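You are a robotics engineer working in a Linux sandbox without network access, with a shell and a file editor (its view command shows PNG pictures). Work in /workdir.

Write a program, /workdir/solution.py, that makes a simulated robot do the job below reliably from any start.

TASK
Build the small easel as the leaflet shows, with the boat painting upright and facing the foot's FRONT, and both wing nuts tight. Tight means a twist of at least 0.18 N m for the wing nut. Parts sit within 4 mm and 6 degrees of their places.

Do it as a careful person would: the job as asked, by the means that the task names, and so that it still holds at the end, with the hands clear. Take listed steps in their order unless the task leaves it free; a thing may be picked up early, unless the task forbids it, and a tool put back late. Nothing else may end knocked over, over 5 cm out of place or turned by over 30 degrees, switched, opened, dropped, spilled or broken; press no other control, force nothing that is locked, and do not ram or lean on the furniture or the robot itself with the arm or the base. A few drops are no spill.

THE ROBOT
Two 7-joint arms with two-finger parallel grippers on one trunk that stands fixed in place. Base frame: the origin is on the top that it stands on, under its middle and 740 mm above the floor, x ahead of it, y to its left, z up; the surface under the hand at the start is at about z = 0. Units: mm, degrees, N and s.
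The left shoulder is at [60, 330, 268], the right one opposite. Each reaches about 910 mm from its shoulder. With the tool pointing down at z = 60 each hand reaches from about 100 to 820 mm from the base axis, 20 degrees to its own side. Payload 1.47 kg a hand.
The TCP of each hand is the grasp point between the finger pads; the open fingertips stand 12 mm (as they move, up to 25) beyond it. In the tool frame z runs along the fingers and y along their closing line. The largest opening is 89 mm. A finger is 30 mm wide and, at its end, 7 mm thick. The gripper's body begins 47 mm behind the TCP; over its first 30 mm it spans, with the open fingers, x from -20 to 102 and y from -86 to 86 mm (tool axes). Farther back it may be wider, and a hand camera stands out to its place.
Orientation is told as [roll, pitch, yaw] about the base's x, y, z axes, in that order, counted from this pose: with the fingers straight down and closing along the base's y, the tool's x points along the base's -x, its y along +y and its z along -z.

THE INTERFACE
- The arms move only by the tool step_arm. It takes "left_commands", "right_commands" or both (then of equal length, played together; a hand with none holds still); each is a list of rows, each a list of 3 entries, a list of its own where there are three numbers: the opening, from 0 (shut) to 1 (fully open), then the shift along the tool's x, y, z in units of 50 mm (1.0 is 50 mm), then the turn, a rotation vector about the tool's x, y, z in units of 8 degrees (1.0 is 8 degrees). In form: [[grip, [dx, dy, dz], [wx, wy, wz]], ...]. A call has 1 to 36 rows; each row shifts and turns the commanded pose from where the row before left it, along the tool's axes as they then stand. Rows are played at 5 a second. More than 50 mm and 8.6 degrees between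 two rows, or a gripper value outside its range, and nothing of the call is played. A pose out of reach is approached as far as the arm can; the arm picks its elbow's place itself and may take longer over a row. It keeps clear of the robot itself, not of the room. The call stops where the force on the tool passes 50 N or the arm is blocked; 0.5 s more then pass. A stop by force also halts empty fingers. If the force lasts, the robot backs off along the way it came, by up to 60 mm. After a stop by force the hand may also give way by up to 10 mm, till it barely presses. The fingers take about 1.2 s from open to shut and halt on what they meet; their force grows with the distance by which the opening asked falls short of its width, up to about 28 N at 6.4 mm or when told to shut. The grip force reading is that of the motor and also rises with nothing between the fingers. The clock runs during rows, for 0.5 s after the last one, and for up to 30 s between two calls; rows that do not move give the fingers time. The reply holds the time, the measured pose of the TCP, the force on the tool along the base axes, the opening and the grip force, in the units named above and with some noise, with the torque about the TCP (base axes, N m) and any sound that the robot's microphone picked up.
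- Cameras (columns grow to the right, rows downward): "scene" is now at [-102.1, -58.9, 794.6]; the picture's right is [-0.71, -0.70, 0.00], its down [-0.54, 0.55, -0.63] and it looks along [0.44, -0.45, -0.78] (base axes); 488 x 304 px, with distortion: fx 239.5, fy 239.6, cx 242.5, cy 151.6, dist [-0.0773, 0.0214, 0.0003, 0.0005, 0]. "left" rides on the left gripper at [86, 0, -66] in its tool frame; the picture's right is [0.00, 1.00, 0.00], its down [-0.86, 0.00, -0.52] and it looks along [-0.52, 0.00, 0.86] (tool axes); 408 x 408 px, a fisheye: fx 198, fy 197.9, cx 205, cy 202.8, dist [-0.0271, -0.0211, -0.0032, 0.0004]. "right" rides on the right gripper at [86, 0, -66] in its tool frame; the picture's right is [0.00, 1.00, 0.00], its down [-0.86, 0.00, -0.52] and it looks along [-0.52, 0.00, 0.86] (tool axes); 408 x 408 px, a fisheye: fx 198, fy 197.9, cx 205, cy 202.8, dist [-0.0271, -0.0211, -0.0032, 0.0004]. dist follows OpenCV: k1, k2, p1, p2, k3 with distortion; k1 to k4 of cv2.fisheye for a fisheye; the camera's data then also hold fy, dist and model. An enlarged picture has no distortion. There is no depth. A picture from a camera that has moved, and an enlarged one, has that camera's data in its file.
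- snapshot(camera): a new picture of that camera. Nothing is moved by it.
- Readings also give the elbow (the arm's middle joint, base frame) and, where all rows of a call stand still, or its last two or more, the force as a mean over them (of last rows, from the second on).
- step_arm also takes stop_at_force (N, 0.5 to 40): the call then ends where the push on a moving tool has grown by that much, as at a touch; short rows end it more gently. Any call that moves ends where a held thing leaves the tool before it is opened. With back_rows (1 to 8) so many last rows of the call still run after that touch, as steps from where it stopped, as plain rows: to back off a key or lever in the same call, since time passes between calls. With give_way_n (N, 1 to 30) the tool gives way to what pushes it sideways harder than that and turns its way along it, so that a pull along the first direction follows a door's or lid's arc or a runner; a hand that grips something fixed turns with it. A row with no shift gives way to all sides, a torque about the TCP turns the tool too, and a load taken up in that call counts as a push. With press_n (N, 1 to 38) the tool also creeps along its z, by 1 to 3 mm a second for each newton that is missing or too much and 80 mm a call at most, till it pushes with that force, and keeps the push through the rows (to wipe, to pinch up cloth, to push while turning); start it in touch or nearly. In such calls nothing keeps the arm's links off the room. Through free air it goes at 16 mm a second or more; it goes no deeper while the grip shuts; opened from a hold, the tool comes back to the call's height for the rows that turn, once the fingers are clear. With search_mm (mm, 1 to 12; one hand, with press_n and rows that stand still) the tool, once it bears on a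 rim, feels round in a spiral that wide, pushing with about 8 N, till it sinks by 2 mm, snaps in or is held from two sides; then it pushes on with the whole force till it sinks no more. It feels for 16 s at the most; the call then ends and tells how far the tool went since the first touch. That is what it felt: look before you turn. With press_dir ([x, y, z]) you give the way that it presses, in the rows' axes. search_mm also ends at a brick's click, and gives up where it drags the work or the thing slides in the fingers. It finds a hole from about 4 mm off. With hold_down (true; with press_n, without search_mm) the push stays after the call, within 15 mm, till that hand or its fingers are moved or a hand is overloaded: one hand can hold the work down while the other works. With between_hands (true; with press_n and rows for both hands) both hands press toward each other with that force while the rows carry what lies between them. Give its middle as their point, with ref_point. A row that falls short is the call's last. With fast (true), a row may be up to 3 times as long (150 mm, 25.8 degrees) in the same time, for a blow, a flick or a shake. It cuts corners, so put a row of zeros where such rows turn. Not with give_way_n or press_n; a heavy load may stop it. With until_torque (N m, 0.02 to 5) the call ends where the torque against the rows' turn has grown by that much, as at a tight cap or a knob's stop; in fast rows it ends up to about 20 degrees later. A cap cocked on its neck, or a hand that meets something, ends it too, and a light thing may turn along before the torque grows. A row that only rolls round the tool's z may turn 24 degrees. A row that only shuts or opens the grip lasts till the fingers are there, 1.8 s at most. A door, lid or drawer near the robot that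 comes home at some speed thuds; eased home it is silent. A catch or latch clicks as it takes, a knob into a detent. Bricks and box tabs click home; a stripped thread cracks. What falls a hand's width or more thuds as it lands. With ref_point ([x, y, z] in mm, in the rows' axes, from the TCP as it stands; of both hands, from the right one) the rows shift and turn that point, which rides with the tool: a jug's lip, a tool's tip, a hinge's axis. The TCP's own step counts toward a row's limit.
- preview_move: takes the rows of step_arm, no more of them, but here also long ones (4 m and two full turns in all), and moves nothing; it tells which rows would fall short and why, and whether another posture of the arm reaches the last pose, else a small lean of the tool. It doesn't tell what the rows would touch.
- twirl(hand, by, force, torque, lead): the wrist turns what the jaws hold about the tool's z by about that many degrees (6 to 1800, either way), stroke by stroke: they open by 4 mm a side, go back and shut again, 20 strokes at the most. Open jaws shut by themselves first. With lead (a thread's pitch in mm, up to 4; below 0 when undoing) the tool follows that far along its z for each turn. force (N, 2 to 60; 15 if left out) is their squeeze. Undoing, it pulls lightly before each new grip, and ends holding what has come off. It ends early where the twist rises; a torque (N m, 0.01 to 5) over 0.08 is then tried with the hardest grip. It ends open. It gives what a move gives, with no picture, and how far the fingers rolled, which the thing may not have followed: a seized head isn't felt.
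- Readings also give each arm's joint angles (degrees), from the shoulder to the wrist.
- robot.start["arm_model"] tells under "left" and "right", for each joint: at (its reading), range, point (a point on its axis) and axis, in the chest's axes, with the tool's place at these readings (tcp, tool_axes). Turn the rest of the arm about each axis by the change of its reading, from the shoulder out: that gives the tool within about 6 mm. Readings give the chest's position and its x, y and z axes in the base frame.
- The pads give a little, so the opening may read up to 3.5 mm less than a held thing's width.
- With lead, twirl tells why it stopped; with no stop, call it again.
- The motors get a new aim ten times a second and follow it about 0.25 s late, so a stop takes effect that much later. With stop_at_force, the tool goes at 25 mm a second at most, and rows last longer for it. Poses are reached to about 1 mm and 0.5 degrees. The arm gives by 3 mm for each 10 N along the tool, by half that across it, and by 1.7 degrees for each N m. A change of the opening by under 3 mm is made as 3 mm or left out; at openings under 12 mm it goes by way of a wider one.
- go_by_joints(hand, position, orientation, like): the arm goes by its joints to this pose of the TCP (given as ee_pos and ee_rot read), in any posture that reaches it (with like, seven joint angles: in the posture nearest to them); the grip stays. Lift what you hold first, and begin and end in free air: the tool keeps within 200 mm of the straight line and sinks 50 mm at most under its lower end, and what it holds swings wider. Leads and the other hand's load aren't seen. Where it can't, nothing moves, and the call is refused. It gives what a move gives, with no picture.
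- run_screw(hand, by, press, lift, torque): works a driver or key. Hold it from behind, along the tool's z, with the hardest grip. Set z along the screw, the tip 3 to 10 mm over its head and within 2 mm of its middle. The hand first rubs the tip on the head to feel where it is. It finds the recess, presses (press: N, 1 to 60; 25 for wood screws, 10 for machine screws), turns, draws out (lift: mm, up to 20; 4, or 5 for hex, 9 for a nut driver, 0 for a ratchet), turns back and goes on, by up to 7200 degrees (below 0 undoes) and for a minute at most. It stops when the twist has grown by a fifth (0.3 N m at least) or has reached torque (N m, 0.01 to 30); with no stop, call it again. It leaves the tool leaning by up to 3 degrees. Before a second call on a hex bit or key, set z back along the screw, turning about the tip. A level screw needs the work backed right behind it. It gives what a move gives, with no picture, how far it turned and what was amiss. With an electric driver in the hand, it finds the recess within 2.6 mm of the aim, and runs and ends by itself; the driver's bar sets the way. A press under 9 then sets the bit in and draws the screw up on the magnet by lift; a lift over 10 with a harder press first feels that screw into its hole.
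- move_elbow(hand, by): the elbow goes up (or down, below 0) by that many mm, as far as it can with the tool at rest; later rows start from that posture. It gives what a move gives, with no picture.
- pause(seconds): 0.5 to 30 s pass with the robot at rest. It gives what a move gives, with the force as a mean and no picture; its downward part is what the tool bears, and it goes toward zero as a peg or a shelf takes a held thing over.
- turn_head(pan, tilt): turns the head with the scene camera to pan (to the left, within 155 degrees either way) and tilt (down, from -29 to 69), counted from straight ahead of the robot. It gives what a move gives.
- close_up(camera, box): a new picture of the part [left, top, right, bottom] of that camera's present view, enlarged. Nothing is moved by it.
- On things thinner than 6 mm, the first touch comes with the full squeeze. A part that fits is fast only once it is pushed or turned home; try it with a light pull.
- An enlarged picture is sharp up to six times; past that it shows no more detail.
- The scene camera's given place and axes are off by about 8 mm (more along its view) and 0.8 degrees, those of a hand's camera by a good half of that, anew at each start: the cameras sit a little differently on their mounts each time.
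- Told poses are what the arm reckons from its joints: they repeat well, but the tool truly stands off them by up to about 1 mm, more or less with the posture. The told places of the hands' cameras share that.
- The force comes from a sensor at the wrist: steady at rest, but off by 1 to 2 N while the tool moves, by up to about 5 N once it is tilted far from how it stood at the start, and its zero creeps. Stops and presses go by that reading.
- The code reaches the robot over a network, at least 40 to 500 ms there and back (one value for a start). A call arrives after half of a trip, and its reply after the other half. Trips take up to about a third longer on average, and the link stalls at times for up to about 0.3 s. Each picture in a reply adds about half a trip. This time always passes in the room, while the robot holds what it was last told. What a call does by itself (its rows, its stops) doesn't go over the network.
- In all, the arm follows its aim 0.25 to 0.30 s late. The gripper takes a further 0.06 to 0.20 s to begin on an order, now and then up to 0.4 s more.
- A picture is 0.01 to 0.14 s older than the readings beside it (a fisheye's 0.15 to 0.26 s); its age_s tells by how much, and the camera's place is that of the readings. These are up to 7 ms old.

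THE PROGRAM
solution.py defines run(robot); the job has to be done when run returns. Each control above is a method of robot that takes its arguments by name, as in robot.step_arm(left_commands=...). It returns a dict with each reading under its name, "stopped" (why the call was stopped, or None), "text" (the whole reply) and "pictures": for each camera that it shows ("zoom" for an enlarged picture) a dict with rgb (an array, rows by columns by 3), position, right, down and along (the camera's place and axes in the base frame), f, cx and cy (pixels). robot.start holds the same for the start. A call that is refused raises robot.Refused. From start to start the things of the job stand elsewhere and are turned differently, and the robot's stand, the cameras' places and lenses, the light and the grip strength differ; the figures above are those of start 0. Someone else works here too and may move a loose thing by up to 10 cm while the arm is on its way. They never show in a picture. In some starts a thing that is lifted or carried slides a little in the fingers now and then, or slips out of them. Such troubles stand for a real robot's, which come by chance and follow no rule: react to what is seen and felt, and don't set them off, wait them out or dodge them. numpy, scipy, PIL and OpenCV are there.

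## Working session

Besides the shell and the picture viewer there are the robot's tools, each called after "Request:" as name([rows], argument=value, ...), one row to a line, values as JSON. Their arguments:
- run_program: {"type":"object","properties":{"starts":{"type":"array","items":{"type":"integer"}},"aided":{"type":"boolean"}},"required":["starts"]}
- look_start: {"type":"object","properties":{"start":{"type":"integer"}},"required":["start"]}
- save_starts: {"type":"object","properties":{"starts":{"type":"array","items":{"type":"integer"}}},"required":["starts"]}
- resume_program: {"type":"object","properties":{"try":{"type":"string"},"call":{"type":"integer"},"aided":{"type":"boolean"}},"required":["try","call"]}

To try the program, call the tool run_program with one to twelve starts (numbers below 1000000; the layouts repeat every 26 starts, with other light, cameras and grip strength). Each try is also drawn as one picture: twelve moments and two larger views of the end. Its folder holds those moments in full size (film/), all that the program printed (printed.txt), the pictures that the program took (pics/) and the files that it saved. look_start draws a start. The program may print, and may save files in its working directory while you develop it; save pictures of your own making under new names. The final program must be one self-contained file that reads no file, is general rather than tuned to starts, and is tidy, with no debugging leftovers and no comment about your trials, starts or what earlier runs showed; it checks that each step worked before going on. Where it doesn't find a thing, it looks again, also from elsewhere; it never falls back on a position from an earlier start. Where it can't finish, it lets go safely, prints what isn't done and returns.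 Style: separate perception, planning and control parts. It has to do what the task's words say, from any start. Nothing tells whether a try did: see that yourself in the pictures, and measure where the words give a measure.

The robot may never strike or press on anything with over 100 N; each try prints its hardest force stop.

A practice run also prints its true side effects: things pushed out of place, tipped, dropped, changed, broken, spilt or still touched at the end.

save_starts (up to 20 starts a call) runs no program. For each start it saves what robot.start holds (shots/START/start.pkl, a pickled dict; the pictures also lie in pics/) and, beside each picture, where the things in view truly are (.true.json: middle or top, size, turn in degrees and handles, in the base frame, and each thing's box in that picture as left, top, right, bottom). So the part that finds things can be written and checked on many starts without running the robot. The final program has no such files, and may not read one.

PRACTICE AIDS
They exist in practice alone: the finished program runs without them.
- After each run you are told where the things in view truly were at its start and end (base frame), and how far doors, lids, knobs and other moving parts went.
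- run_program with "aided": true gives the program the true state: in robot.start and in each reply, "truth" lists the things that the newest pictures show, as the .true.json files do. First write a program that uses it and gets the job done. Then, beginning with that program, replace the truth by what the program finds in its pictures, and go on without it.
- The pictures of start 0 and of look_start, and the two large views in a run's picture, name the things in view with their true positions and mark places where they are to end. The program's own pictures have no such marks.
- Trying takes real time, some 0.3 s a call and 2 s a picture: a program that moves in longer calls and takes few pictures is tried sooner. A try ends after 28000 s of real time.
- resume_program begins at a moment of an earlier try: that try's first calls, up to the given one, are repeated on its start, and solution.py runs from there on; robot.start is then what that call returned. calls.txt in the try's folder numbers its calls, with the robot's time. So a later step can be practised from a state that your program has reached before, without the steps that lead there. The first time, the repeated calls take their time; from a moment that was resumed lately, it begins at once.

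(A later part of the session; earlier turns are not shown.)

```bash
cd /workdir/dev; cat src/d_vision.py src/e_search.py
```

```text
# ======================================================================================
# Perception, part 1: pictures, and fitting shapes to their edges
# ======================================================================================

class View:
    """A picture with its camera. `mount` is how the camera truly sits against its told pose."""

    def __init__(self, picture, mount=None, blockers=()):
        self.picture = picture
        self.rgb = picture['rgb']
        self.told = pose(picture['position'], np.c_[picture['right'], picture['down'], picture['along']])
        self.mount = np.eye(4) if mount is None else mount
        self.blockers = list(blockers)
        self.size = np.array(self.rgb.shape[1::-1])
        self.smooth = cv2.GaussianBlur(self.rgb.astype(np.float32), (0, 0), 0.7)

    @property
    def camera(self):
        return self.told @ self.mount

    def pixels(self, local):
        """Where points, given in the camera's frame, lie in the picture."""
        p = self.picture
        x, y, z = np.moveaxis(local, -1, 0)
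        if p.get('model') == 'fisheye':
            r = np.hypot(x, y) + 1e-9
            t = np.minimum(np.arctan2(r, z), 1.3)
            gain = t * np.polyval(np.r_[p['dist'][::-1], 1], t * t) / r
        else:
            gain = 1 / np.maximum(z, 1e-3)
            if 'dist' in p:
                r2 = np.minimum((x * x + y * y) * gain * gain, 2.5)
                gain = gain * (1 + p['dist'][0] * r2 + p['dist'][1] * r2 * r2)
        return np.stack([p['f'] * x * gain + p['cx'], p.get('fy', p['f']) * y * gain + p['cy']], -1)

    def project(self, points):
        return self.pixels(apply(inverse(self.camera), points))

    def within(self, pixels, border=3):
        inside = ((pixels > border) & (pixels < self.size - 1 - border)).all(-1)
        if self.picture.get('model') == 'fisheye':
            inside &= np.linalg.norm(pixels - self.size / 2, axis=-1) < self.size[0] / 2 - 6 - border
        return inside

    def clear(self, points, things=()):
        """Which points are hidden neither by the gripper nor by the (shape, pose) pairs."""
        seen = np.ones(len(points), bool)
        for shape, T in self.blockers + list(things):
            back = inverse(T)
            seen[seen] = ~shape.hides(apply(back, points[seen]), apply(back, self.camera[:3, 3]))
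        return seen

    def sample(self, pixels):
        flat = np.clip(pixels, -9, 9999).astype(np.float32).reshape(len(pixels), -1, 2)
        values = cv2.remap(self.smooth, flat[..., 0], flat[..., 1], cv2.INTER_LINEAR, borderMode=cv2.BORDER_REPLICATE)
        return values.reshape(pixels.shape[:-1] + (3,))


def tones(rgb):
    """Lightness, red against blue, and green against both, on a scale that the exposure does not change."""
    return np.log(rgb + 12) @ np.array([[1 / 3, 1, -0.5], [1 / 3, 0, 1], [1 / 3, -1, -0.5]], np.float32)


def warmth(tone):
    """From 0 to 1, how much a colour is that of wood or brass and not that of the grey table."""
    return np.clip((tone[..., 1] - 0.24) / 0.24, 0, 1)


class EdgeScan:
    """The edges of a shape that a view should show, with the picture's contrast across each."""

    STEPS = 2

    def __init__(self, view, shape, T, pivot, reach, others=()):
        edges = shape.edges
        to_camera = inverse(view.camera) @ T
        eye = inverse(to_camera)[:3, 3]
        sight = unit(eye - edges[:, :3])
        first, second = np.sum(edges[:, 6:9] * sight, 1), np.sum(edges[:, 9:12] * sight, 1)
        kind = edges[:, 12]
        outline = (first * second < 0) & (kind != Shape.GROOVE)
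        keep = np.where(outline, (np.maximum(first, second) > 0.06) | (kind == Shape.ROUND),
                        (np.minimum(first, second) > 0) & (kind != Shape.ROUND))
        keep &= np.abs(np.sum(edges[:, 3:6] * sight, 1)) < 0.97
        local = apply(to_camera, edges[:, :3])
        keep &= (local[:, 2] > 5) & view.within(view.pixels(local))
        keep[keep] = ~shape.hides(edges[keep, :3], eye)
        keep[keep] = view.clear(apply(T, edges[keep, :3]), others)
        self.view, self.count = view, int(keep.sum())
        if not self.count:
            return
        edges, local, self.outline = edges[keep], local[keep], outline[keep]
        self.points, self.pixels = edges[:, :3], view.pixels(local)
        slope = np.stack([view.pixels(local + 0.01 * axis) - self.pixels for axis in np.eye(3)], -1) / 0.01
        along = unit(np.einsum('nij,nj->ni', slope, edges[:, 3:6] @ to_camera[:3, :3].T))
        normals = np.c_[-along[:, 1], along[:, 0]]
        across = np.einsum('ni,nij->nj', normals, slope)
        outward = np.sum(across * ((edges[:, 6:9] + edges[:, 9:12]) @ to_camera[:3, :3].T), 1)
        flip = np.where(outward < 0, -1.0, 1.0)[:, None]
        self.normals, self.scale = normals * flip, np.linalg.norm(across, axis=1)
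        across = unit(across * flip) @ (inverse(pivot) @ view.camera)[:3, :3].T
        self.jacobian = np.c_[across, np.radians(np.cross(apply(inverse(pivot) @ T, self.points), across))]
        self._read(along, int(np.clip(np.ceil(reach * np.median(self.scale)), 3, 70)))
        self.warm = edges[:, 13] > 0
        sides = np.where(self.outline[:, None], self.inner, np.minimum(self.inner, self.outer))
        self.contrast *= np.where(self.warm[:, None], 0.15 + 0.85 * sides, 1)

    def _read(self, along, half):
        k = self.STEPS
        offsets = np.arange(-(half + 2) * k, (half + 2) * k + 1) / k
        lines = self.pixels[:, None] + offsets[:, None] * self.normals[:, None]
        colours = sum(self.view.sample(lines + side * along[:, None]) for side in (-1.5, 0, 1.5)) / 3
        profile = tones(colours)
        self.steepness = np.linalg.norm(colours[:, 3 * k:-k] - colours[:, k:-3 * k], axis=2)
        self.offsets = offsets[2 * k:-2 * k]
        self.inner, self.outer = warmth(profile[:, :-4 * k]), warmth(profile[:, 4 * k:])
        change = profile[:, 3 * k:-k] - profile[:, k:-3 * k]
        self.contrast = np.linalg.norm(change, axis=2) * self.view.within(lines[:, 2 * k:-2 * k], 1)

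    def votes(self, twists, blur):
        """How well the picture bears out each small motion of the shape."""
        merit = np.clip((self.contrast - 0.02) / 0.16, 0, 1)
        merit += 0.7 * (self.outline & self.warm)[:, None] * np.clip(self.inner - self.outer, 0, 1)
        width = max(blur * np.median(self.scale) * self.STEPS, 1)
        merit = cv2.dilate(merit.astype(np.float32), np.ones((1, int(width) | 1), np.uint8))
        merit = cv2.GaussianBlur(merit, (int(4 * width) | 1, 1), 0.7 * width)
        merit[:, [0, -1]] = 0
        moved = (twists @ (self.jacobian * self.scale[:, None] * self.STEPS).T).round().astype(int)
        columns = np.clip(moved + merit.shape[1] // 2, 0, merit.shape[1] - 1)
        return merit[np.arange(self.count), columns].sum(1)

    def nearest(self, spread):
        """For each point the likeliest edge: how many mm off it lies, and how far to trust it."""
        c = self.contrast
        peak = np.zeros_like(c, bool)
        peak[:, 1:-1] = (c[:, 1:-1] >= c[:, :-2]) & (c[:, 1:-1] > c[:, 2:])
        width = np.maximum(spread * self.scale, 1.2)[:, None]
        merit = peak * np.clip(c - 0.02, 0, 0.25) * np.exp(-0.5 * (self.offsets / width) ** 2)
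        rows, best = np.arange(self.count), np.clip(merit.argmax(1), 2, c.shape[1] - 3)
        trust = np.clip((c[rows, best] - 0.025) / 0.07, 0, 1) * (merit.max(1) > 1e-4)
        best += np.argmax([self.steepness[rows, best + d] for d in (-1, 0, 1)], 0) - 1
        before, at, after = (self.steepness[rows, best + d] for d in (-1, 0, 1))
        fine = np.clip(0.5 * (before - after) / np.minimum(before - 2 * at + after, -1e-9), -1, 1)
        return (self.offsets[best] + fine / self.STEPS) / self.scale, trust


@dataclass
class Fit:
    """A fitted pose; `support` is the share of the outline in view that the pictures bear out, `merit` how sharply."""

    pose: np.ndarray
    support: float = 0.0
    merit: float = 0.0
    points: int = 0
    information: np.ndarray = None


def fit_shape(shape, guess, views, spread, pivot=None, others=()):
    """Fit a shape's pose to the views.

    `spread` tells how far off the guess may be: three shifts and three turns in the axes of
    `pivot`, which is by default the shape's middle with the base's axes.
    """
    pivot = pose(apply(guess, shape.middle)) if pivot is None else pivot
    spread = np.asarray(spread, float)
    size = np.linalg.norm(apply(inverse(pivot) @ guess, shape.corners), axis=1).max()
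    sway = np.hypot(spread[:3].max(), np.radians(spread[3:].max()) * size * 0.7)
    twist = np.zeros(6)
    chance = np.random.default_rng(0)

    def scans(reach):
        moved = pivot @ twist_pose(twist)
        found = [EdgeScan(view, shape, moved @ inverse(pivot) @ guess, pose(moved[:3, 3], pivot[:3, :3]), reach, others)
                 for view in views]
        return [scan for scan in found if scan.count]

    share = 1.0
    while sway * share > 0.5:
        trials = chance.normal(size=(700, 6)) * spread * share
        trials[0] = 0
        found = scans(3 * sway * share)
        if not found:
            return Fit(guess)
        votes = sum(scan.votes(trials, 0.22 * sway * share) for scan in found) / sum(scan.count for scan in found)
        twist += trials[np.argmax(votes - 0.003 * np.sum(((twist + trials) / spread) ** 2, 1))]
        share *= 0.45
    for width in (1.2, 0.8, 0.6, 0.45, 0.45):
        found = scans(2.5 * width)
        if not found:
            return Fit(guess)
        misses, trust = np.concatenate([scan.nearest(width) for scan in found], 1)
        scale, outline, jacobian = (np.concatenate([getattr(scan, name) for scan in found])
                                    for name in ('scale', 'outline', 'jacobian'))
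        noise = np.hypot(0.5, 0.9 / scale)
        weight = trust / (1 + (misses / np.maximum(width, 0.8 / scale)) ** 2) ** 2 / noise ** 2 * min(1, 100 / len(scale))
        # Blur makes a whole outline look wider or narrower, which must not be taken for distance.
        swell = 0.4 * outline / scale
        shared = weight * swell / np.sqrt(1 + weight @ swell ** 2)
        weighted = jacobian.T * weight - np.outer(jacobian.T @ shared, shared)
        information = weighted @ jacobian
        twist += np.linalg.solve(information + np.diag(spread ** -2), weighted @ misses - twist / spread ** 2)
    agrees = (np.abs(misses) < np.maximum(0.7, 1.2 / scale)) & (trust > 0.2)
    return Fit(pivot @ twist_pose(twist) @ inverse(pivot) @ guess,
               agrees[outline].sum() / max(outline.sum(), 12), np.mean(trust / (1 + (2 * misses / noise) ** 2)),
               int(agrees.sum()), information)


def calibrate(shape, guess, groups):
    """How the hand's camera sits on its mount, from groups of views of one thing; and the thing's pose."""
    pivot = pose(apply(guess, shape.middle))
    arm_error = np.diag([0.3] * 3 + [0.1] * 3) ** 2
    state = np.zeros(12)

    def unpack(values):
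        return twist_pose(values[:6]), pivot @ twist_pose(values[6:]) @ inverse(pivot) @ guess

    def misses(values):
        mount, T = unpack(values)
        parts = [values[:6] / [4, 4, 4, 0.6, 0.6, 0.6], [(T[2, 3] / 0.7)], T[2, :2] / 0.003]
        for view, fit, weight in fits:
            seen = view.camera @ inverse(view.told @ mount) @ T
            parts.append(weight @ pose_twist(inverse(pivot) @ seen @ inverse(fit.pose) @ pivot))
        return np.concatenate(parts)

    for spread in ([7, 7, 5, 0.6, 0.6, 2], [2, 2, 2, 0.5, 0.5, 0.5], [0.9, 0.9, 0.9, 0.3, 0.3, 0.3]):
        mount, T = unpack(state)
        fits = []
        for views in groups:
            for view in views:
                view.mount = mount
            fit = fit_shape(shape, T, views, spread, pivot)
            if fit.support > 0.55:
                doubt = np.linalg.inv(fit.information + 1e-3 * np.eye(6)) + arm_error
                fits.append((views[0], fit, np.linalg.cholesky(np.linalg.inv(doubt)).T))
        state = least_squares(misses, state, loss='soft_l1').x
    print('calib', len(fits), state.round(2), np.abs(misses(state)[9:]).reshape(-1, 6).max(1).round(1), [round(f.support, 2) for _, f, _ in fits])  # DEV
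    return unpack(state) if len(fits) >= 3 else None


# ======================================================================================
# Perception, part 2: finding the things on the table
# ======================================================================================

def disc(radius):
    return cv2.getStructuringElement(cv2.MORPH_ELLIPSE, (2 * radius + 1, 2 * radius + 1))


def light_cue(tone):
    return tone[..., 0]


def ink_cue(tone):
    """How much darker than the paper round it a pixel is."""
    light = light_cue(tone)
    return np.clip((cv2.morphologyEx(light, cv2.MORPH_CLOSE, np.ones((31, 31), np.uint8)) - light - 0.1) / 0.4, 0, 1)


def grey_edge_cue(tone):
    """How much the lightness changes at a pixel that is away from all colour."""
    spread = cv2.morphologyEx(light_cue(tone), cv2.MORPH_GRADIENT, np.ones((3, 3), np.uint8))
    return np.clip((spread - 0.06) / 0.16, 0, 1) * (1 - cv2.dilate(warmth(tone), np.ones((5, 5), np.uint8)))


@dataclass
class Pattern:
    """Points, in levels of equal height, where a cue should be strong (weight above 0) or absent (below 0)."""

    cue: callable
    points: np.ndarray
    weights: np.ndarray

    @classmethod
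    def of(cls, cue, present, absent):
        return cls(cue, np.vstack([present, absent]),
                   np.r_[np.full(len(present), 1 / len(present)), np.full(len(absent), -1 / len(absent))])


@functools.lru_cache(maxsize=None)
def pattern(kind, rest):
    """How a thing that lies in this way shows on the table map: by its outline or, the leaflet, by its drawings."""
    if kind is LEAFLET:
        points = np.array([(x, 0, z) for x in range(-200, 201, 3) for z in LEAFLET_LINES])
        inked = np.array([any(left <= x <= right for left, right in LEAFLET_LINES[z]) for x, _, z in points])
        return Pattern.of(ink_cue, apply(BOARD, points[inked]), apply(BOARD, points[~inked]))
    covered = np.zeros((340, 340), np.uint8)
    for solid in kind.shape.solids:
        cv2.fillConvexPoly(covered, cv2.convexHull(np.int32(apply(kind.resting(170, 170, 0, rest), solid)[:, 1::-1].round())), 1)
    away = cv2.distanceTransform(1 - covered, cv2.DIST_L2, 3)
    cue, height, near, far = (grey_edge_cue, 24, 12, 26) if kind is CUP else (warmth, 12, 4, 11)
    present, absent = (np.c_[np.argwhere(cells) - 170, np.full(cells.sum(), height)] for cells in (covered > 0, (away > near) & (away < far)))
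    return Pattern.of(cue, present, absent)


@dataclass(eq=False)
class Guess:
    """Where a thing may lie, and how well the table map bears that out."""

    kind: Kind
    rest: int
    x: float
    y: float
    yaw: float
    score: float
    height: float = 0.0

    def thing(self, turned=0.0):
        if self.kind is LEAFLET:
            return Thing(LEAFLET, shift(self.x, self.y) @ turn(Z, self.yaw), ROUGH)
        return Thing(self.kind, shift(z=self.height) @ self.kind.resting(self.x, self.y, self.yaw + turned, self.rest), ROUGH)

    def boxes(self):
        return self.kind.shape.boxes.at(self.thing().pose)

    def overlaps(self, boxes):
        return self.boxes.gaps(boxes).min() < -6


class TableMap:
    """What several views show of a part of the table, laid out as if seen from straight above."""

    CELL = 3.0

    def __init__(self, views, area, screens=()):
        self.views, self.screens = views, screens
        self.grid = np.stack(np.meshgrid(*(np.arange(*span, self.CELL) for span in area[:2]), 0.0, indexing='ij'), -1)[:, :, 0]
        self.cues, self.layers = {}, {}

    def layer(self, cue, height):
        """A cue's mean over the views on a level plane; steep views count most, and screened ones not at all."""
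        if cue not in self.cues:
            self.cues[cue] = [cue(tones(view.smooth)) for view in self.views]
        if (cue, height) not in self.layers:
            points = self.grid + Z * height
            few = points[::4, ::4]
            total, weights = np.zeros((2, *points.shape[:2]))
            for view, picture in zip(self.views, self.cues[cue]):
                pixels = view.project(points).astype(np.float32)
                weight = view.clear(few.reshape(-1, 3), self.screens).reshape(few.shape[:2])
                weight = cv2.erode(weight.astype(np.float32), np.ones((5, 5))) * unit(view.camera[:3, 3] - few)[..., 2] ** 4
                weight = cv2.resize(weight, points.shape[1::-1]) * view.within(pixels)
                total += weight * cv2.remap(picture, pixels, None, cv2.INTER_LINEAR)
                weights += weight
            self.layers[cue, height] = (total / (weights + 1e-4)).astype(np.float32)
        return self.layers[cue, height]

    def table(self):
        """The cells within the outline of the largest light patch, which is the table's top, and those well inside it."""
        light = self.layer(light_cue, 0)
        patches = cv2.morphologyEx(np.uint8(light > np.percentile(light, 93) - 0.27), cv2.MORPH_OPEN, np.ones((5, 5), np.uint8))
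        _, labels, sizes, _ = cv2.connectedComponentsWithStats(patches)
        top = np.uint8(labels == 1 + sizes[1:, cv2.CC_STAT_AREA].argmax())
        outline = cv2.dilate(cv2.fillConvexPoly(0 * top, cv2.convexHull(cv2.findNonZero(top)), 1), disc(4))
        return outline, cv2.erode(cv2.dilate(top, disc(20)), disc(24)) | cv2.erode(outline, disc(30))

    def matches(self, marks, yaw):
        """How well the pattern, turned by this angle, fits at each cell."""
        points = apply(turn(Z, yaw), marks.points)
        cells = np.round(points[:, :2] / self.CELL).astype(int)
        half = np.abs(cells).max(0)
        score = 0
        for height in np.unique(marks.points[:, 2]):
            level = marks.points[:, 2] == height
            kernel = np.zeros(2 * half + 1, np.float32)
            np.add.at(kernel, tuple((cells[level] + half).T), marks.weights[level])
            score = score + cv2.filter2D(self.layer(marks.cue, height), -1, kernel, borderType=cv2.BORDER_CONSTANT)
        return score

    def guesses(self, kind, least, yaws=None):
        """Where a thing of this kind may lie, the likeliest first."""
        size = np.ptp(kind.shape.corners, axis=0).max()
        if yaws is None:
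            yaws = np.arange(0, 360 / len(kind.twins), np.clip(900 / size, 4, 30))
        outline, inland = self.table
        plausible = outline if size > 150 else outline * (0.4 + 0.6 * inland)
        found = []
        for rest in range(len(kind.rests)):
            scores = np.array([self.matches(pattern(kind, rest), yaw) for yaw in yaws])
            best = scores.max(0) * plausible
            for cell in np.argwhere((best > least) & (best == cv2.dilate(best, disc(5)))):
                found.append(Guess(kind, rest, *self.grid[(*cell,)][:2], yaws[scores[(slice(None), *cell)].argmax()], best[(*cell,)]))
        return sorted(found, key=lambda guess: -guess.score)


def in_holder(T):
    return shift(z=8) @ T


def measure(thing, views, scene, spread, yaw_spread=None):
    """Fit a thing that stands on something level; `spread` is how far off it may be."""
    size = np.linalg.norm(np.ptp(thing.kind.shape.corners, axis=0))
    others = scene.around(thing) + ([(PAINTING.shape, in_holder(thing.pose))] if thing.kind is HOLDER else [])
    rise = 0.6 * spread if thing.doubt >= ROUGH else 0.5
    spreads = [spread, spread, rise, 0.15, 0.15, yaw_spread or 100 * spread / size]
    return fit_shape(thing.kind.shape, thing.pose, views, spreads, others=others)


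def picture_faces_front(T, views, scene):
    """Whether the painting's blue side is the one that this pose takes for its front; None if neither is in sight."""
    blues = []
    for side in (-1, 1):
        points = apply(T, list(itertools.product(range(-60, 61, 15), [side * 8.5], range(30, 101, 10))))
        blue = [0.0]
        for view in views:
            pixels = view.project(points)
            seen = view.within(pixels) & (unit(view.camera[:3, 3] - points) @ T[:3, 1] * side > 0.2)
            seen[seen] = view.clear(points[seen], [pair for pair in scene.around() if pair[0] is not PAINTING.shape])
            if seen.sum() > 20:
                blue.append(np.mean(tones(view.sample(pixels[seen]))[:, 1] < -0.2))
        blues.append(max(blue))
    return bool(blues[0] > blues[1]) if abs(blues[0] - blues[1]) > 0.3 else None


def seen_in_place(part, views, scene, least):
    """The pose in which the views show a part in its place on the easel, or None if they do not."""
    kind, seat = part.kind, scene.foot.pose @ part.place
    guesses, spread, slack = [seat], [1.5, 1.5, 1.5, 0.7, 0.7, 1], 0
    if kind is NUT:
        guesses = [shift(z=-THREAD / 2) @ seat @ turn(Z, yaw) for yaw in range(0, 180, 30)]
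        spread, slack = [1.5, 1.5, 2.5, 0.3, 0.3, 15], THREAD / 2
    fit = max((fit_shape(kind.shape, guess, views, spread, others=scene.around(part)) for guess in guesses), key=lambda fit: fit.merit)
    off = np.abs(apply(fit.pose, kind.shape.middle) - apply(guesses[0], kind.shape.middle)) - slack * Z
    backward = kind is PAINTING and picture_faces_front(fit.pose, views, scene) is False
    print('final', kind.name, len(views), round(fit.support, 2), fit.points, pose_twist(inverse(seat) @ fit.pose).round(1), backward)  # DEV
    return fit.pose if fit.support > least and off.max() < 4 and not backward else None


def leaflet_near(thing, views):
    """The leaflet's pose, measured anew round this one; None if the views do not bear it out."""
    x, y, yaw = *thing.pose[:2, 3], bearing(thing.pose[:3, 0])
    found = TableMap(views, box(x - 300, x + 300, y - 300, y + 300, 0, 0)).guesses(LEAFLET, 0.42, yaw + np.arange(-6, 7))
    return found[0].thing().pose if found else None


def recognise(rivals, views, scene):
    """Of the guesses for one spot, the thing that close views bear out best; or None."""
    best, highest = None, 0
    if rivals[0].kind is NUT:
        rivals = [replace(rivals[0], rest=rest) for rest in range(len(NUT.rests))]
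    for guess in rivals:
        for turned in range(0, 360, 45 if guess.kind is NUT else 180):
            thing = guess.thing(turned)
            fit = measure(thing, views, scene, 8, 18 if guess.kind is NUT else None)
            merit = fit.merit + 0.5 * guess.score - 0.08 * (guess.rest > 0)
            if fit.support > guess.kind.least_support and merit > highest:
                best, highest = replace(thing, pose=fit.pose), merit
    print('   recognise', [(g.kind.name, g.rest, round(float(g.score), 2)) for g in rivals][:3], '-> none') if best is None else None  # DEV
    return best
```

```bash
cd /workdir/dev; cat src/g_planning.py
```

```text
# ======================================================================================
# Planning, part 2: free ways, grasps and places to look from
# ======================================================================================

TABLE = Boxes.of([box(-2000, 2000, -2000, 2000, -100, 0)])
PARKED = np.array([-25.0, -30, 0, 105, 0, 105, -25])
HOVER = 55
SWIVELS = (0, 35, -35, 65, -65)


def raised(T, height):
    return shift(z=height) @ T


def line(A, B, step=8.0):
    """Poses along the straight way between two poses."""
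    distance, angle = apart(A, B)
    return np.array([between(A, B, share) for share in np.linspace(0, 1, int(max(distance / step, angle / 4)) + 2)])


def trunk_boxes(working, idle):
    """What the working arm must not meet of the robot: its own pedestal, the head's mast and the parked arm."""
    pedestals = [box(x - 22, x + 22, y - 22, y + 22, 0, z + 20) for x, y, z in (working.shoulder, idle.shoulder)]
    parked = idle.links(PARKED) + hand_boxes(WIDEST).at(idle.forward(PARKED)[0])
    return Boxes.of(pedestals + [box(-10, 10, -10, 10, 0, 900)], radius=42) + parked.at(np.eye(4), 22)


def nearest_place(scene, kind, T):
    return min(scene.free_places(kind), key=lambda place: apart(scene.foot.pose @ place, T)[0])


def letting_go(kind, grasp, target):
    """The tool's pose for leaving a thing in the target pose.

    A wing nut that was taken from the side is left tipped on its rim, from where it falls upright.
    """
    tool = target @ grasp.tool
    if kind is not NUT or tool[2, 2] < -0.4:
        return tool
    rim = pose(target[:3, 3] + 8.5 * tool[:3, 2])
    return rim @ turn(np.cross(Z, tool[:3, 2]), 32) @ inverse(rim) @ tool


@dataclass
class Transfer:
    """How to bring a thing to a target pose: the grasp, the jaws' opening round it, and the postures over both ends.

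    Without an `entry` posture the thing is not lifted but pulled over the table.
    """

    thing: Thing
    target: np.ndarray
    grasp: Grasp
    opening: float
    hover: np.ndarray
    entry: np.ndarray
    cost: float


@dataclass
class Outlook:
    """A part's turn in a rehearsal: a planner for the scene as it would be then, the part's double in it, and the cost."""

    planner: 'Planner'
    double: Thing
    cost: float

    def cost_from(self, T, moved=None):
        """The cost of building the part in if it, or another thing of the scene, lay in this pose."""
        scene = self.planner.scene
        moved = moved or self.double
        before = [thing.pose for thing in scene]
        scene.move(moved, T)
        transfer = self.planner.fitting(self.double)
        for thing, earlier in zip(scene, before):
            thing.pose = earlier
        return transfer.cost if transfer else np.inf


class Planner:
    """Plans for one arm among the things on the table."""

    SLACK = 14
    ROOM = 16
    FINGER_ROOM = 18
    AWKWARD = 8

    def __init__(self, chain, trunk, scene):
        self.chain, self.trunk, self.scene = chain, trunk, scene
        self.fog = Boxes.of([])
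        self.known = {}
        self.shunned = []

    def expect_unknown(self, height):
        """Keep off everything up to this height, all round the arm's pedestal, for what may stand there unseen."""
        sides = [shift(*self.chain.shoulder[:2]) @ turn(Z, angle) for angle in range(0, 360, 90)]
        self.fog = Boxes.of([box(180, 2000, -2000, 2000, 0, height)] if height else []).at(sides)

    def things(self, without=()):
        """The boxes of the table, which comes first, and of the things."""
        return sum((thing.kind.shape.boxes.at(thing.pose, thing.doubt) for thing in self.scene if thing not in without), TABLE)

    def obstacles(self, without=()):
        return self.things(without) + self.fog

    def tool_room(self, tools, bulk, obstacles):
        """The room that is left round `bulk`, boxes that ride with the tool, at each of the poses."""
        return bulk.at(tools).gaps(obstacles + self.trunk).reshape(-1, len(bulk.radii)).min(1)

    def arm_room(self, postures, obstacles):
        """The room round the arm's links in each of the postures."""
        count = len(np.atleast_2d(postures))
        return self.chain.links(postures).gaps(obstacles + self.trunk[1:]).reshape(-1, count).min(0)

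    def strain(self, postures):
        """A cost that grows toward the joints' limits, the stretched arm and the folded wrist."""
        q = np.atleast_2d(postures)
        excess = [45 - self.chain.slack(q), 0.5 * (q[:, 3] - 150), 45 - q[:, 3], q[:, 5] - 105, -35 - q[:, 5],
                  0.5 * (np.abs(q[:, 4]) - 75), 0.6 * (22 - np.abs(q[:, 5])), 0.3 * np.abs(q[:, 2])]
        return (np.maximum(excess, 0) / 8).sum(0)

    def allowed(self, postures):
        q = np.atleast_2d(postures)
        return (self.chain.slack(q) > self.SLACK) & (q[:, 3] > 30) & (q[:, 3] < 177) & (q[:, 1] > -80) & (q[:, 5] < 132)

    def can_follow(self, tools, posture, obstacles):
        """The postures in which the arm follows the poses from about this one, or None if it can't."""
        q, reached = self.chain.solve(tools, np.tile(posture, (len(tools), 1)))
        steady = np.abs(np.diff(q, axis=0)).max(initial=0) < 25
        return q if reached.all() and steady and self.allowed(q).all() and self.arm_room(q, obstacles).min() > 0 else None

    def posture_for(self, tools, obstacles):
        """The easiest posture at the first pose from which the arm can follow all of them, and its strain."""
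        best = None, np.inf
        for swivel in SWIVELS:
            options, reached = self.chain.postures(tools[0], swivel)
            ways = [self.can_follow(tools, posture, obstacles) for posture in options[reached]]
            best = min([best] + [(q[0], self.strain(q).max()) for q in ways if q is not None], key=lambda way: way[1])
            if best[1] < self.AWKWARD or not (swivel or reached.any()):
                break
        return best

    def escape(self, tool, bulk, obstacles, posture=None):
        """The end of a short straight way out into free room, or None."""
        here = self.tool_room(tool, bulk, obstacles)[0]
        if here >= self.ROOM:
            return tool
        inward = unit((self.chain.shoulder - tool[:3, 3]) * [1, 1, 0])
        sideways = [unit(Z * rise + side) for rise in (0.7, 0.1) for side in ring(1, 0, count=12)]
        for direction in [Z, -tool[:3, 2], unit(Z + inward)] + sideways:
            tools = np.array([pose(direction * length) @ tool for length in range(0, 260, 5)])
            room = self.tool_room(tools, bulk, obstacles)
            free = np.argmax(room >= self.ROOM)
            if free and room[:free].min() > min(here - 0.5, 1.5):
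                if posture is None or self.can_follow(tools[:free + 1], posture, TABLE) is not None:
                    return tools[free]
        return None

    def _waypoints(self, posture):
        """Postures with the tool higher up, nearer to the shoulder or farther off, and to either side."""
        tool = self.chain.forward(posture)[0][0]
        reach = (tool[:3, 3] - self.chain.shoulder) * [1, 1, 0]
        steps = [*itertools.product((50, 110, 180, 260, 340), (0, 0.15, 0.35, -0.4), [0]),
                 *itertools.product((0, 120, 240), (0.03, 0.2), (-110, 110))]
        tools = np.array([pose(Z * rise - share * reach + aside * np.cross(Z, unit(reach))) @ tool for rise, share, aside in steps])
        q, ok = self.chain.solve(tools, np.tile(posture, (len(tools), 1)))
        return q[ok & self.allowed(q)]

    def route(self, start, goal, bulk, obstacles):
        """Postures by way of which the arm gets from one posture to another, or None."""
        nodes = np.vstack([start, goal, *map(self._waypoints, (start, goal, (start + goal) / 2))])
        tools = self.chain.forward(nodes)[0]
        places = tools[:, :3, 3]
        lengths = np.linalg.norm(nodes[:, None] - nodes, axis=2) + 0.3 * np.linalg.norm(places[:, None] - places, axis=2) + 15
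        ends_room = self.tool_room(tools[:2], bulk, obstacles)

        def wanted(points):
            away = np.linalg.norm(points[:, None] - places[:2], axis=2)
            return np.minimum(np.minimum(ends_room - 1, 6) + 0.15 * away, self.ROOM).min(1)

        def free(a, b):
            count = int(np.abs(nodes[a] - nodes[b]) @ [12, 12, 6, 8, 4, 5, 2.5] / 22) + 3
            q = np.linspace(nodes[a], nodes[b], count)
            passed = self.chain.forward(q)[0]
            return ((self.tool_room(passed, bulk, obstacles) >= wanted(passed[:, :3, 3])).all()
                    and self.arm_room(q, obstacles).min() > min(0, self.arm_room(start, obstacles)[0] - 1))

        cramped = self.tool_room(tools, bulk, obstacles) < wanted(places)
        lengths[cramped] = lengths[:, cramped] = np.inf
        checked = set()
        for _ in range(600):
            total, before = dijkstra(lengths, indices=0, return_predecessors=True)
            if not np.isfinite(total[1]):
                break
            path = [1]
            while path[0]:
                path.insert(0, before[path[0]])
            for a, b in sorted(zip(path, path[1:]), key=min):
                if (a, b) not in checked and not free(a, b):
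                    lengths[a, b] = lengths[b, a] = np.inf
                    lengths[[a, b]] += 3
                    break
                checked.add((a, b))
            else:
                return nodes[path[1:]]
        return None

    def way(self, start, goal, bulk, obstacles):
        """A whole way between two postures: a pose to leave by, postures to pass, and the last pose; or None."""
        ends = []
        for posture in (start, goal):
            tool = self.chain.forward(posture)[0][0]
            clear = self.escape(tool, bulk, obstacles, posture)
            clear = tool if clear is None else clear
            ends.append((tool, clear, self.chain.solve(clear, posture)[0][0]))
        postures = self.route(ends[0][2], ends[1][2], bulk, obstacles)
        return None if postures is None else (ends[0][1], postures, ends[1][0])

    def _once(self, method, tool, obstacles, *more):
        """The method's result for this tool pose among these obstacles, worked out only once."""
        key = method.__name__, (tool.round(2) + 0).tobytes(), hash(obstacles.frames.tobytes() + obstacles.radii.tobytes())
            self.known[key] = method(tool, obstacles, *more)

    def picking(self, tool, obstacles, width):
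        """The jaws' opening, the posture over the thing and a cost for taking hold in this pose; None if it won't do."""
        if tool[2, 2] > -0.4 or abs(tool[2, 1]) > 0.15:
            return None
        if self.tool_room(tool, hand_boxes(width), obstacles)[0] < 0.5:
            return None
        way = line(raised(tool, HOVER), tool)
        for narrowness, spare in enumerate((22, 14, 9, 6)):
            opening = min(width + spare, WIDEST)
            if self.tool_room(way, hand_boxes(opening), obstacles[1:]).min() > min(spare / 4, 3):
                posture, strain = self.posture_for(way, obstacles)
                return None if posture is None else (opening, posture, strain + narrowness)
        return None

    def placing(self, tool, obstacles, width, kind, target):
        """The posture over the target and a cost for letting go in this pose; None if it won't do."""
        opened = hand_boxes(min(width + 8, WIDEST))
        if self.tool_room(tool, opened, obstacles)[0] < 0.3:
            return None
        for_good = min(apart(self.scene.foot.pose @ place, target)[0] for place in kind.places) < 5
        if not for_good:
            way = line(raised(tool, HOVER), tool)
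        else:
            above = raised(tool, kind.travel)
            way = np.vstack([line(kind.waiting(target) @ inverse(target) @ tool, above), line(above, tool)])
        room = self.tool_room(way, hand_boxes(width), obstacles[1:]).min()
        posture, strain = self.posture_for(way, obstacles) if room > 0.3 else (None, 0)
        bulk = hand_boxes(width) + kind.shape.boxes.at(inverse(tool) @ target)
        if (posture is None or self.escape(tool, opened, obstacles + kind.shape.boxes.at(target)) is None
                or self.escape(way[0], bulk, obstacles, posture) is None):
            return None
        if kind is NUT and for_good:
            strain += abs(self.chain.roll(posture) + 90) / 15
        return posture, strain + max(0, 4 - room) / 4

    def wariness(self, tool):
        """A cost for tool poses that have led to trouble before."""
        return sum(cost for T, cost in self.shunned if max(apart(tool, T)) < 6)

    def picks(self, thing, grasps, obstacles):
        """The grasps by which the thing can be taken, the better ones first, each with what `picking` tells."""
        for grasp in sorted(grasps, key=lambda grasp: grasp.cost):
            tool = thing.pose @ grasp.tool
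            pick = self._once(self.picking, tool, obstacles, grasp.width)
            if pick:
                yield grasp, pick[0], pick[1], pick[2] + self.wariness(tool)

    def placings(self, kind, grasp, targets, obstacles):
        """The targets at which a thing can be let go from this grasp, each with what `placing` tells."""
        for target in targets:
            tool = letting_go(kind, grasp, target)
            place = self._once(self.placing, tool, obstacles, grasp.width, kind, target)
            if place:
                yield target, place[0], place[1] + self.wariness(tool)

    def transfer(self, thing, targets, grasps):
        """The best way to bring the thing to one of the target poses, or None."""
        obstacles = self.obstacles([thing])
        best = None
        for grasp, opening, hover, taking in self.picks(thing, grasps, obstacles):
            if best and grasp.cost >= best.cost - 0.3:
                break
            if not best or grasp.cost + taking < best.cost:
                for target, entry, leaving in self.placings(thing.kind, grasp, targets, obstacles):
                    cost = grasp.cost + taking + leaving + np.abs(hover - entry).max() / 300
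                    if not best or cost < best.cost:
                        best = Transfer(thing, target, grasp, opening, hover, entry, cost)
        return best

    def targets(self, kind):
        turns = [turn(Z, angle) for angle in range(0, 360, 20)] if kind is NUT else kind.twins
        return [self.scene.foot.pose @ place @ T for place in self.scene.free_places(kind) for T in turns]

    def fitting(self, thing):
        """The best way to build the thing in from where it lies, or None."""
        return self.transfer(thing, self.targets(thing.kind), thing.kind.grasps)

    def passable(self, transfer):
        """Whether there is a way for the arm between the transfer's ends, with the thing in hand."""
        thing, grasp = transfer.thing, transfer.grasp
        bulk = hand_boxes(grasp.width) + thing.kind.shape.boxes.at(inverse(grasp.tool))
        return self.way(transfer.hover, transfer.entry, bulk, self.obstacles([thing])) is not None

    def next_fitting(self, kind):
        """The best way to build in any loose part of this kind, or None."""
        for _ in range(6):
            best = min(filter(None, map(self.fitting, self.scene.loose(kind))), key=lambda transfer: transfer.cost, default=None)
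            if best is None or self.passable(best):
                return best
            self.shunned.append((best.target @ best.grasp.tool, 3))
        return None

    def rehearse(self):
        """Go through the remaining steps in thought; returns an outlook for each part, in their order."""
        outlooks = {}
        scene = self.scene.copy()
        for kind in itertools.takewhile(lambda kind: scene.loose(kind), scene.steps_left()):
            planner = Planner(self.chain, self.trunk, scene)
            transfer = planner.next_fitting(kind)
            double = transfer.thing if transfer else min(scene.loose(kind), key=lambda thing: np.linalg.norm(thing.middle - self.chain.shoulder))
            outlooks[self.scene[scene.index(double)]] = Outlook(planner, double, transfer.cost if transfer else np.inf)
            place = nearest_place(scene, kind, transfer.target if transfer else double.pose)
            built = Thing(kind, scene.foot.pose @ place, 0.5, place)
            scene = Scene(built if thing is double else replace(thing) for thing in scene)
        return outlooks

    def free_spots(self, thing, reserved, rest):
        """Poses in which the thing would lie clear of the others and of the finished easel, the handiest first."""
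        kind, shoulder = thing.kind, self.chain.shoulder
        standing = np.vstack([apply(other.pose, other.kind.shape.corners) for other in self.scene] + [shoulder, shoulder * [1, -1, 1]])
        borders = ConvexHull(standing[:, :2]).equations
        grid = np.array(list(itertools.product(np.arange(100, 800, 25.0), np.arange(-900, 400, 25.0))))
        reach = np.linalg.norm(grid - shoulder[:2], axis=1)
        turns = range(0, 360 // min(len(kind.twins), 2), 20) if kind is not CUP else [0]
        lying = np.array([kind.resting(0, 0, yaw, rest) for yaw in turns])
        spots = np.array([shift(*place) @ lying for place in grid[(reach > 240) & (reach < 700)]]).reshape(-1, 4, 4)
        bounds = np.c_[kind.shape.corners.min(0), kind.shape.corners.max(0)]
        corners = spots[:, :2, :3] @ box_corners(bounds).T + spots[:, :2, 3:]
        spots = spots[(borders[:, :2] @ corners + borders[:, 2:]).max((1, 2)) < 0]
        easel = sum((part.shape.boxes.at(self.scene.foot.pose @ part.places, 15) for part in (LEDGE, UPRIGHT)), self.trunk)
        room = Boxes.of([bounds]).at(spots).gaps(self.obstacles([thing])[1:] + easel + reserved, 50)
        middles = spots[:, :3, :3] @ kind.shape.middle + spots[:, :3, 3]
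        effort = (np.linalg.norm(middles - thing.middle, axis=1) / 4 - 3 * room
                  + np.abs(np.linalg.norm(middles - shoulder, axis=1) - 540) / 3)
        order = np.argsort(effort)
        spots = spots[order[room[order] > 12]]
        return [*spots[:12], *spots[12::max(len(spots) // 60, 1)]]

    def carrying(self, thing, outlook, cost, reserved=Boxes.of([])):
        """A way to carry the thing to where building it in costs less than `cost`, or None.

        A wing nut that lies with its wings down can only be turned onto its side at first.
        """
        kind, later = thing.kind, outlook.planner
        grasps = [pick[0] for pick in itertools.islice(self.picks(thing, kind.grasps + kind.carries, self.obstacles([thing])), 30)]
        targets, obstacles = later.targets(kind), later.obstacles([outlook.double])
        if not any(grasp.cost + effort < cost for grasp in kind.grasps for _, _, effort in later.placings(kind, grasp, targets, obstacles)):
            return None
        overturned = kind is NUT and thing.pose[2, 2] < -0.3
        best, least = None, np.inf
        for spot in self.free_spots(thing, reserved, int(overturned)) if grasps else ():
            onward = 0 if overturned else outlook.cost_from(spot)
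            transfer = self.transfer(thing, [spot @ twin for twin in kind.twins], grasps) if onward < min(cost, least) else None
            if transfer and onward + transfer.cost / 2 < least and self.passable(transfer):
                best, least = transfer, onward + transfer.cost / 2 - 0.7
                if least < 2.3:
                    break
        return best

    def pulls(self, thing, lengths, bends):
        """The ways to pull the thing over the table toward the robot, straight or in a bow of so many degrees a mm."""
        group = self.scene.with_riders(thing)
        obstacles = self.obstacles(group)
        parts = self.things([other for other in self.scene if other in group or other.kind not in LEAFLET_STEPS])[1:]
        inward = unit((self.chain.shoulder - thing.middle) * [1, 1, 0])
        for grasp, opening, hover, effort in itertools.islice(self.picks(thing, thing.kind.pulls, self.obstacles([thing])), 8):
            tool = thing.pose @ grasp.tool
            bulk = sum((other.kind.shape.boxes.at(inverse(tool) @ other.pose) for other in group), hand_boxes(opening))
            room = min(self.tool_room(tool, bulk, obstacles[1:])[0] - 0.5, 8)
            ahead = inward if grasp.closes else unit(-tool[:3, 2] * [1, 1, 0])
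            slants, share = ((0, 35, -35, 65, -65), 1) if grasp.closes else ((0, 14, -14), 0.45)
            for slant, curl in itertools.product(slants, share * np.array(bends)):
                for length in lengths:
                    step = apply(turn(Z, slant + curl * length / 2), ahead) * length
                    moved = pose(thing.middle + step) @ turn(Z, curl * length) @ pose(-thing.middle)
                    way = line(tool, moved @ tool, 15)
                    if unit(step) @ inward < 0.3 or self.tool_room(way, bulk, obstacles[1:]).min() < room:
                        break
                    crowding = thing.kind.shape.boxes.at(moved @ thing.pose).gaps(parts).min() < self.FINGER_ROOM
                    if not crowding and self.can_follow(way, hover, obstacles) is not None:
                        cost = grasp.cost + effort + length / 60 + 0.7 * bool(slant) + 0.7 * bool(curl)
                        yield Transfer(thing, moved @ thing.pose, grasp, opening, hover, None, cost)

    def pulling(self, thing, outlook):
        """The best pull after which a far part can be built in, or at least be lifted; or None."""
        obstacles = self.obstacles([thing])
        best, least = None, outlook.cost - 3
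        for pull in sorted(self.pulls(thing, range(30, 220, 30), (0, 0.4, -0.4)), key=lambda pull: pull.cost):
            if pull.cost / 2 > least - 0.5:
                break
            picks = self.picks(replace(thing, pose=pull.target), thing.kind.grasps + thing.kind.carries, obstacles)
            lifting = min((grasp.cost + effort for grasp, _, _, effort in itertools.islice(picks, 4)), default=np.inf)
            cost = min(outlook.cost_from(pull.target), self.AWKWARD + lifting) + pull.cost / 2
            if cost < least:
                best, least = pull, cost
        return best

    def pulling_easel(self, outlook):
        """A short pull on the easel's foot that brings a part's place within reach, or None."""
        pulls = list(self.pulls(self.scene.foot, [42], (0, 0.3, -0.3, 0.58, -0.58)))
        costs = [outlook.cost_from(pull.target, outlook.planner.scene.foot) + pull.cost / 4 for pull in pulls]
        return pulls[np.argmin(costs)] if min(costs, default=np.inf) < outlook.cost else None

    def room_needed(self, thing, outlooks):
        """The room that has to be free for the fingers round a part or, if it lies far off, for pulling it nearer."""
        alone = Scene(other for other in self.scene if other is thing or other not in outlooks)
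        pull = Planner(self.chain, self.trunk, alone).pulling(thing, outlooks[thing])
        if pull is None:
            return thing.kind.shape.boxes.at(thing.pose, self.FINGER_ROOM)
        moving = hand_boxes(pull.opening).at(pull.grasp.tool) + thing.kind.shape.boxes
        return moving.at(line(thing.pose, pull.target, 20), 10) + thing.kind.shape.boxes.at(pull.target, self.FINGER_ROOM)

    def detour(self, thing, outlooks):
        """The next move that helps a part which could hardly be built in from where it lies, or None."""
        outlook = outlooks[thing]
        transfer = self.carrying(thing, outlook, outlook.cost - 3) or self.pulling(thing, outlook)
        if transfer or outlook.planner.pulling(outlook.double, outlook) or (outlook.cost < np.inf and not thing.kind.pulls):
            return transfer
        room = self.room_needed(thing, outlooks)
        in_the_way = [other for other in outlooks if other is not thing and other.kind.shape.boxes.at(other.pose).gaps(room).min() < 0]
        return next(filter(None, (self.carrying(other, outlooks[other], 2 * self.AWKWARD, room) for other in in_the_way)), None)

    def preparation(self):
        """The next move that has to come before the next step, for its sake or a later one's; or None."""
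        outlooks = self.rehearse()
        hindered = (thing for thing, outlook in outlooks.items() if outlook.cost > self.AWKWARD)
        transfer = next(filter(None, (self.detour(thing, outlooks) for thing in hindered)), None)
        first = next(iter(outlooks.values()), None)
        return transfer or (self.pulling_easel(first) if first and first.cost == np.inf else None)

    def regripping(self, nut):
        """How to take hold again of a nut on its stud, with the wrist free to turn it on; or None."""
        picks = self.picks(nut, NUT.grasps, self.obstacles([nut, *self.scene.built(UPRIGHT)]))
        transfers = [Transfer(nut, nut.pose, grasp, opening, hover, None, abs(self.chain.roll(hover) + 10))
                     for grasp, opening, hover, _ in picks]
        return min(transfers, key=lambda transfer: transfer.cost, default=None)

    def stations(self, target, distance, slants, bulk, bearings=range(0, 360, 30)):
        """Postures from which the hand's camera has the target in plain sight, the easiest first.

        A slant is the angle between the line of sight and the vertical; above 0 the tool leans further than the camera.
        """
        obstacles = self.obstacles()
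        eyes = np.array([pose(target) @ turn(Z, way) @ pose(axes=TOOL_DOWN) @ turn(Y, 31 - slant)
                         @ pose(axes=CAMERA[:3, :3]) @ shift(z=-distance) for slant in slants for way in bearings])
        tools = eyes @ inverse(CAMERA)
        near = target + unit(eyes[:, :3, 3] - target) * 75
        good = (self.tool_room(tools, bulk, obstacles) > self.ROOM) & (capsules(eyes[:, :3, 3], near, 4).gaps(self.things()) > 0)
        if not good.any():
            return np.zeros((0, 7))
        q, reached = self.chain.postures(tools[good])
        q = q[reached]
        if len(q):
            q = q[self.allowed(q) & (self.arm_room(q, obstacles) > 5)]
        return q[np.argsort(self.strain(q), kind='stable')]
```

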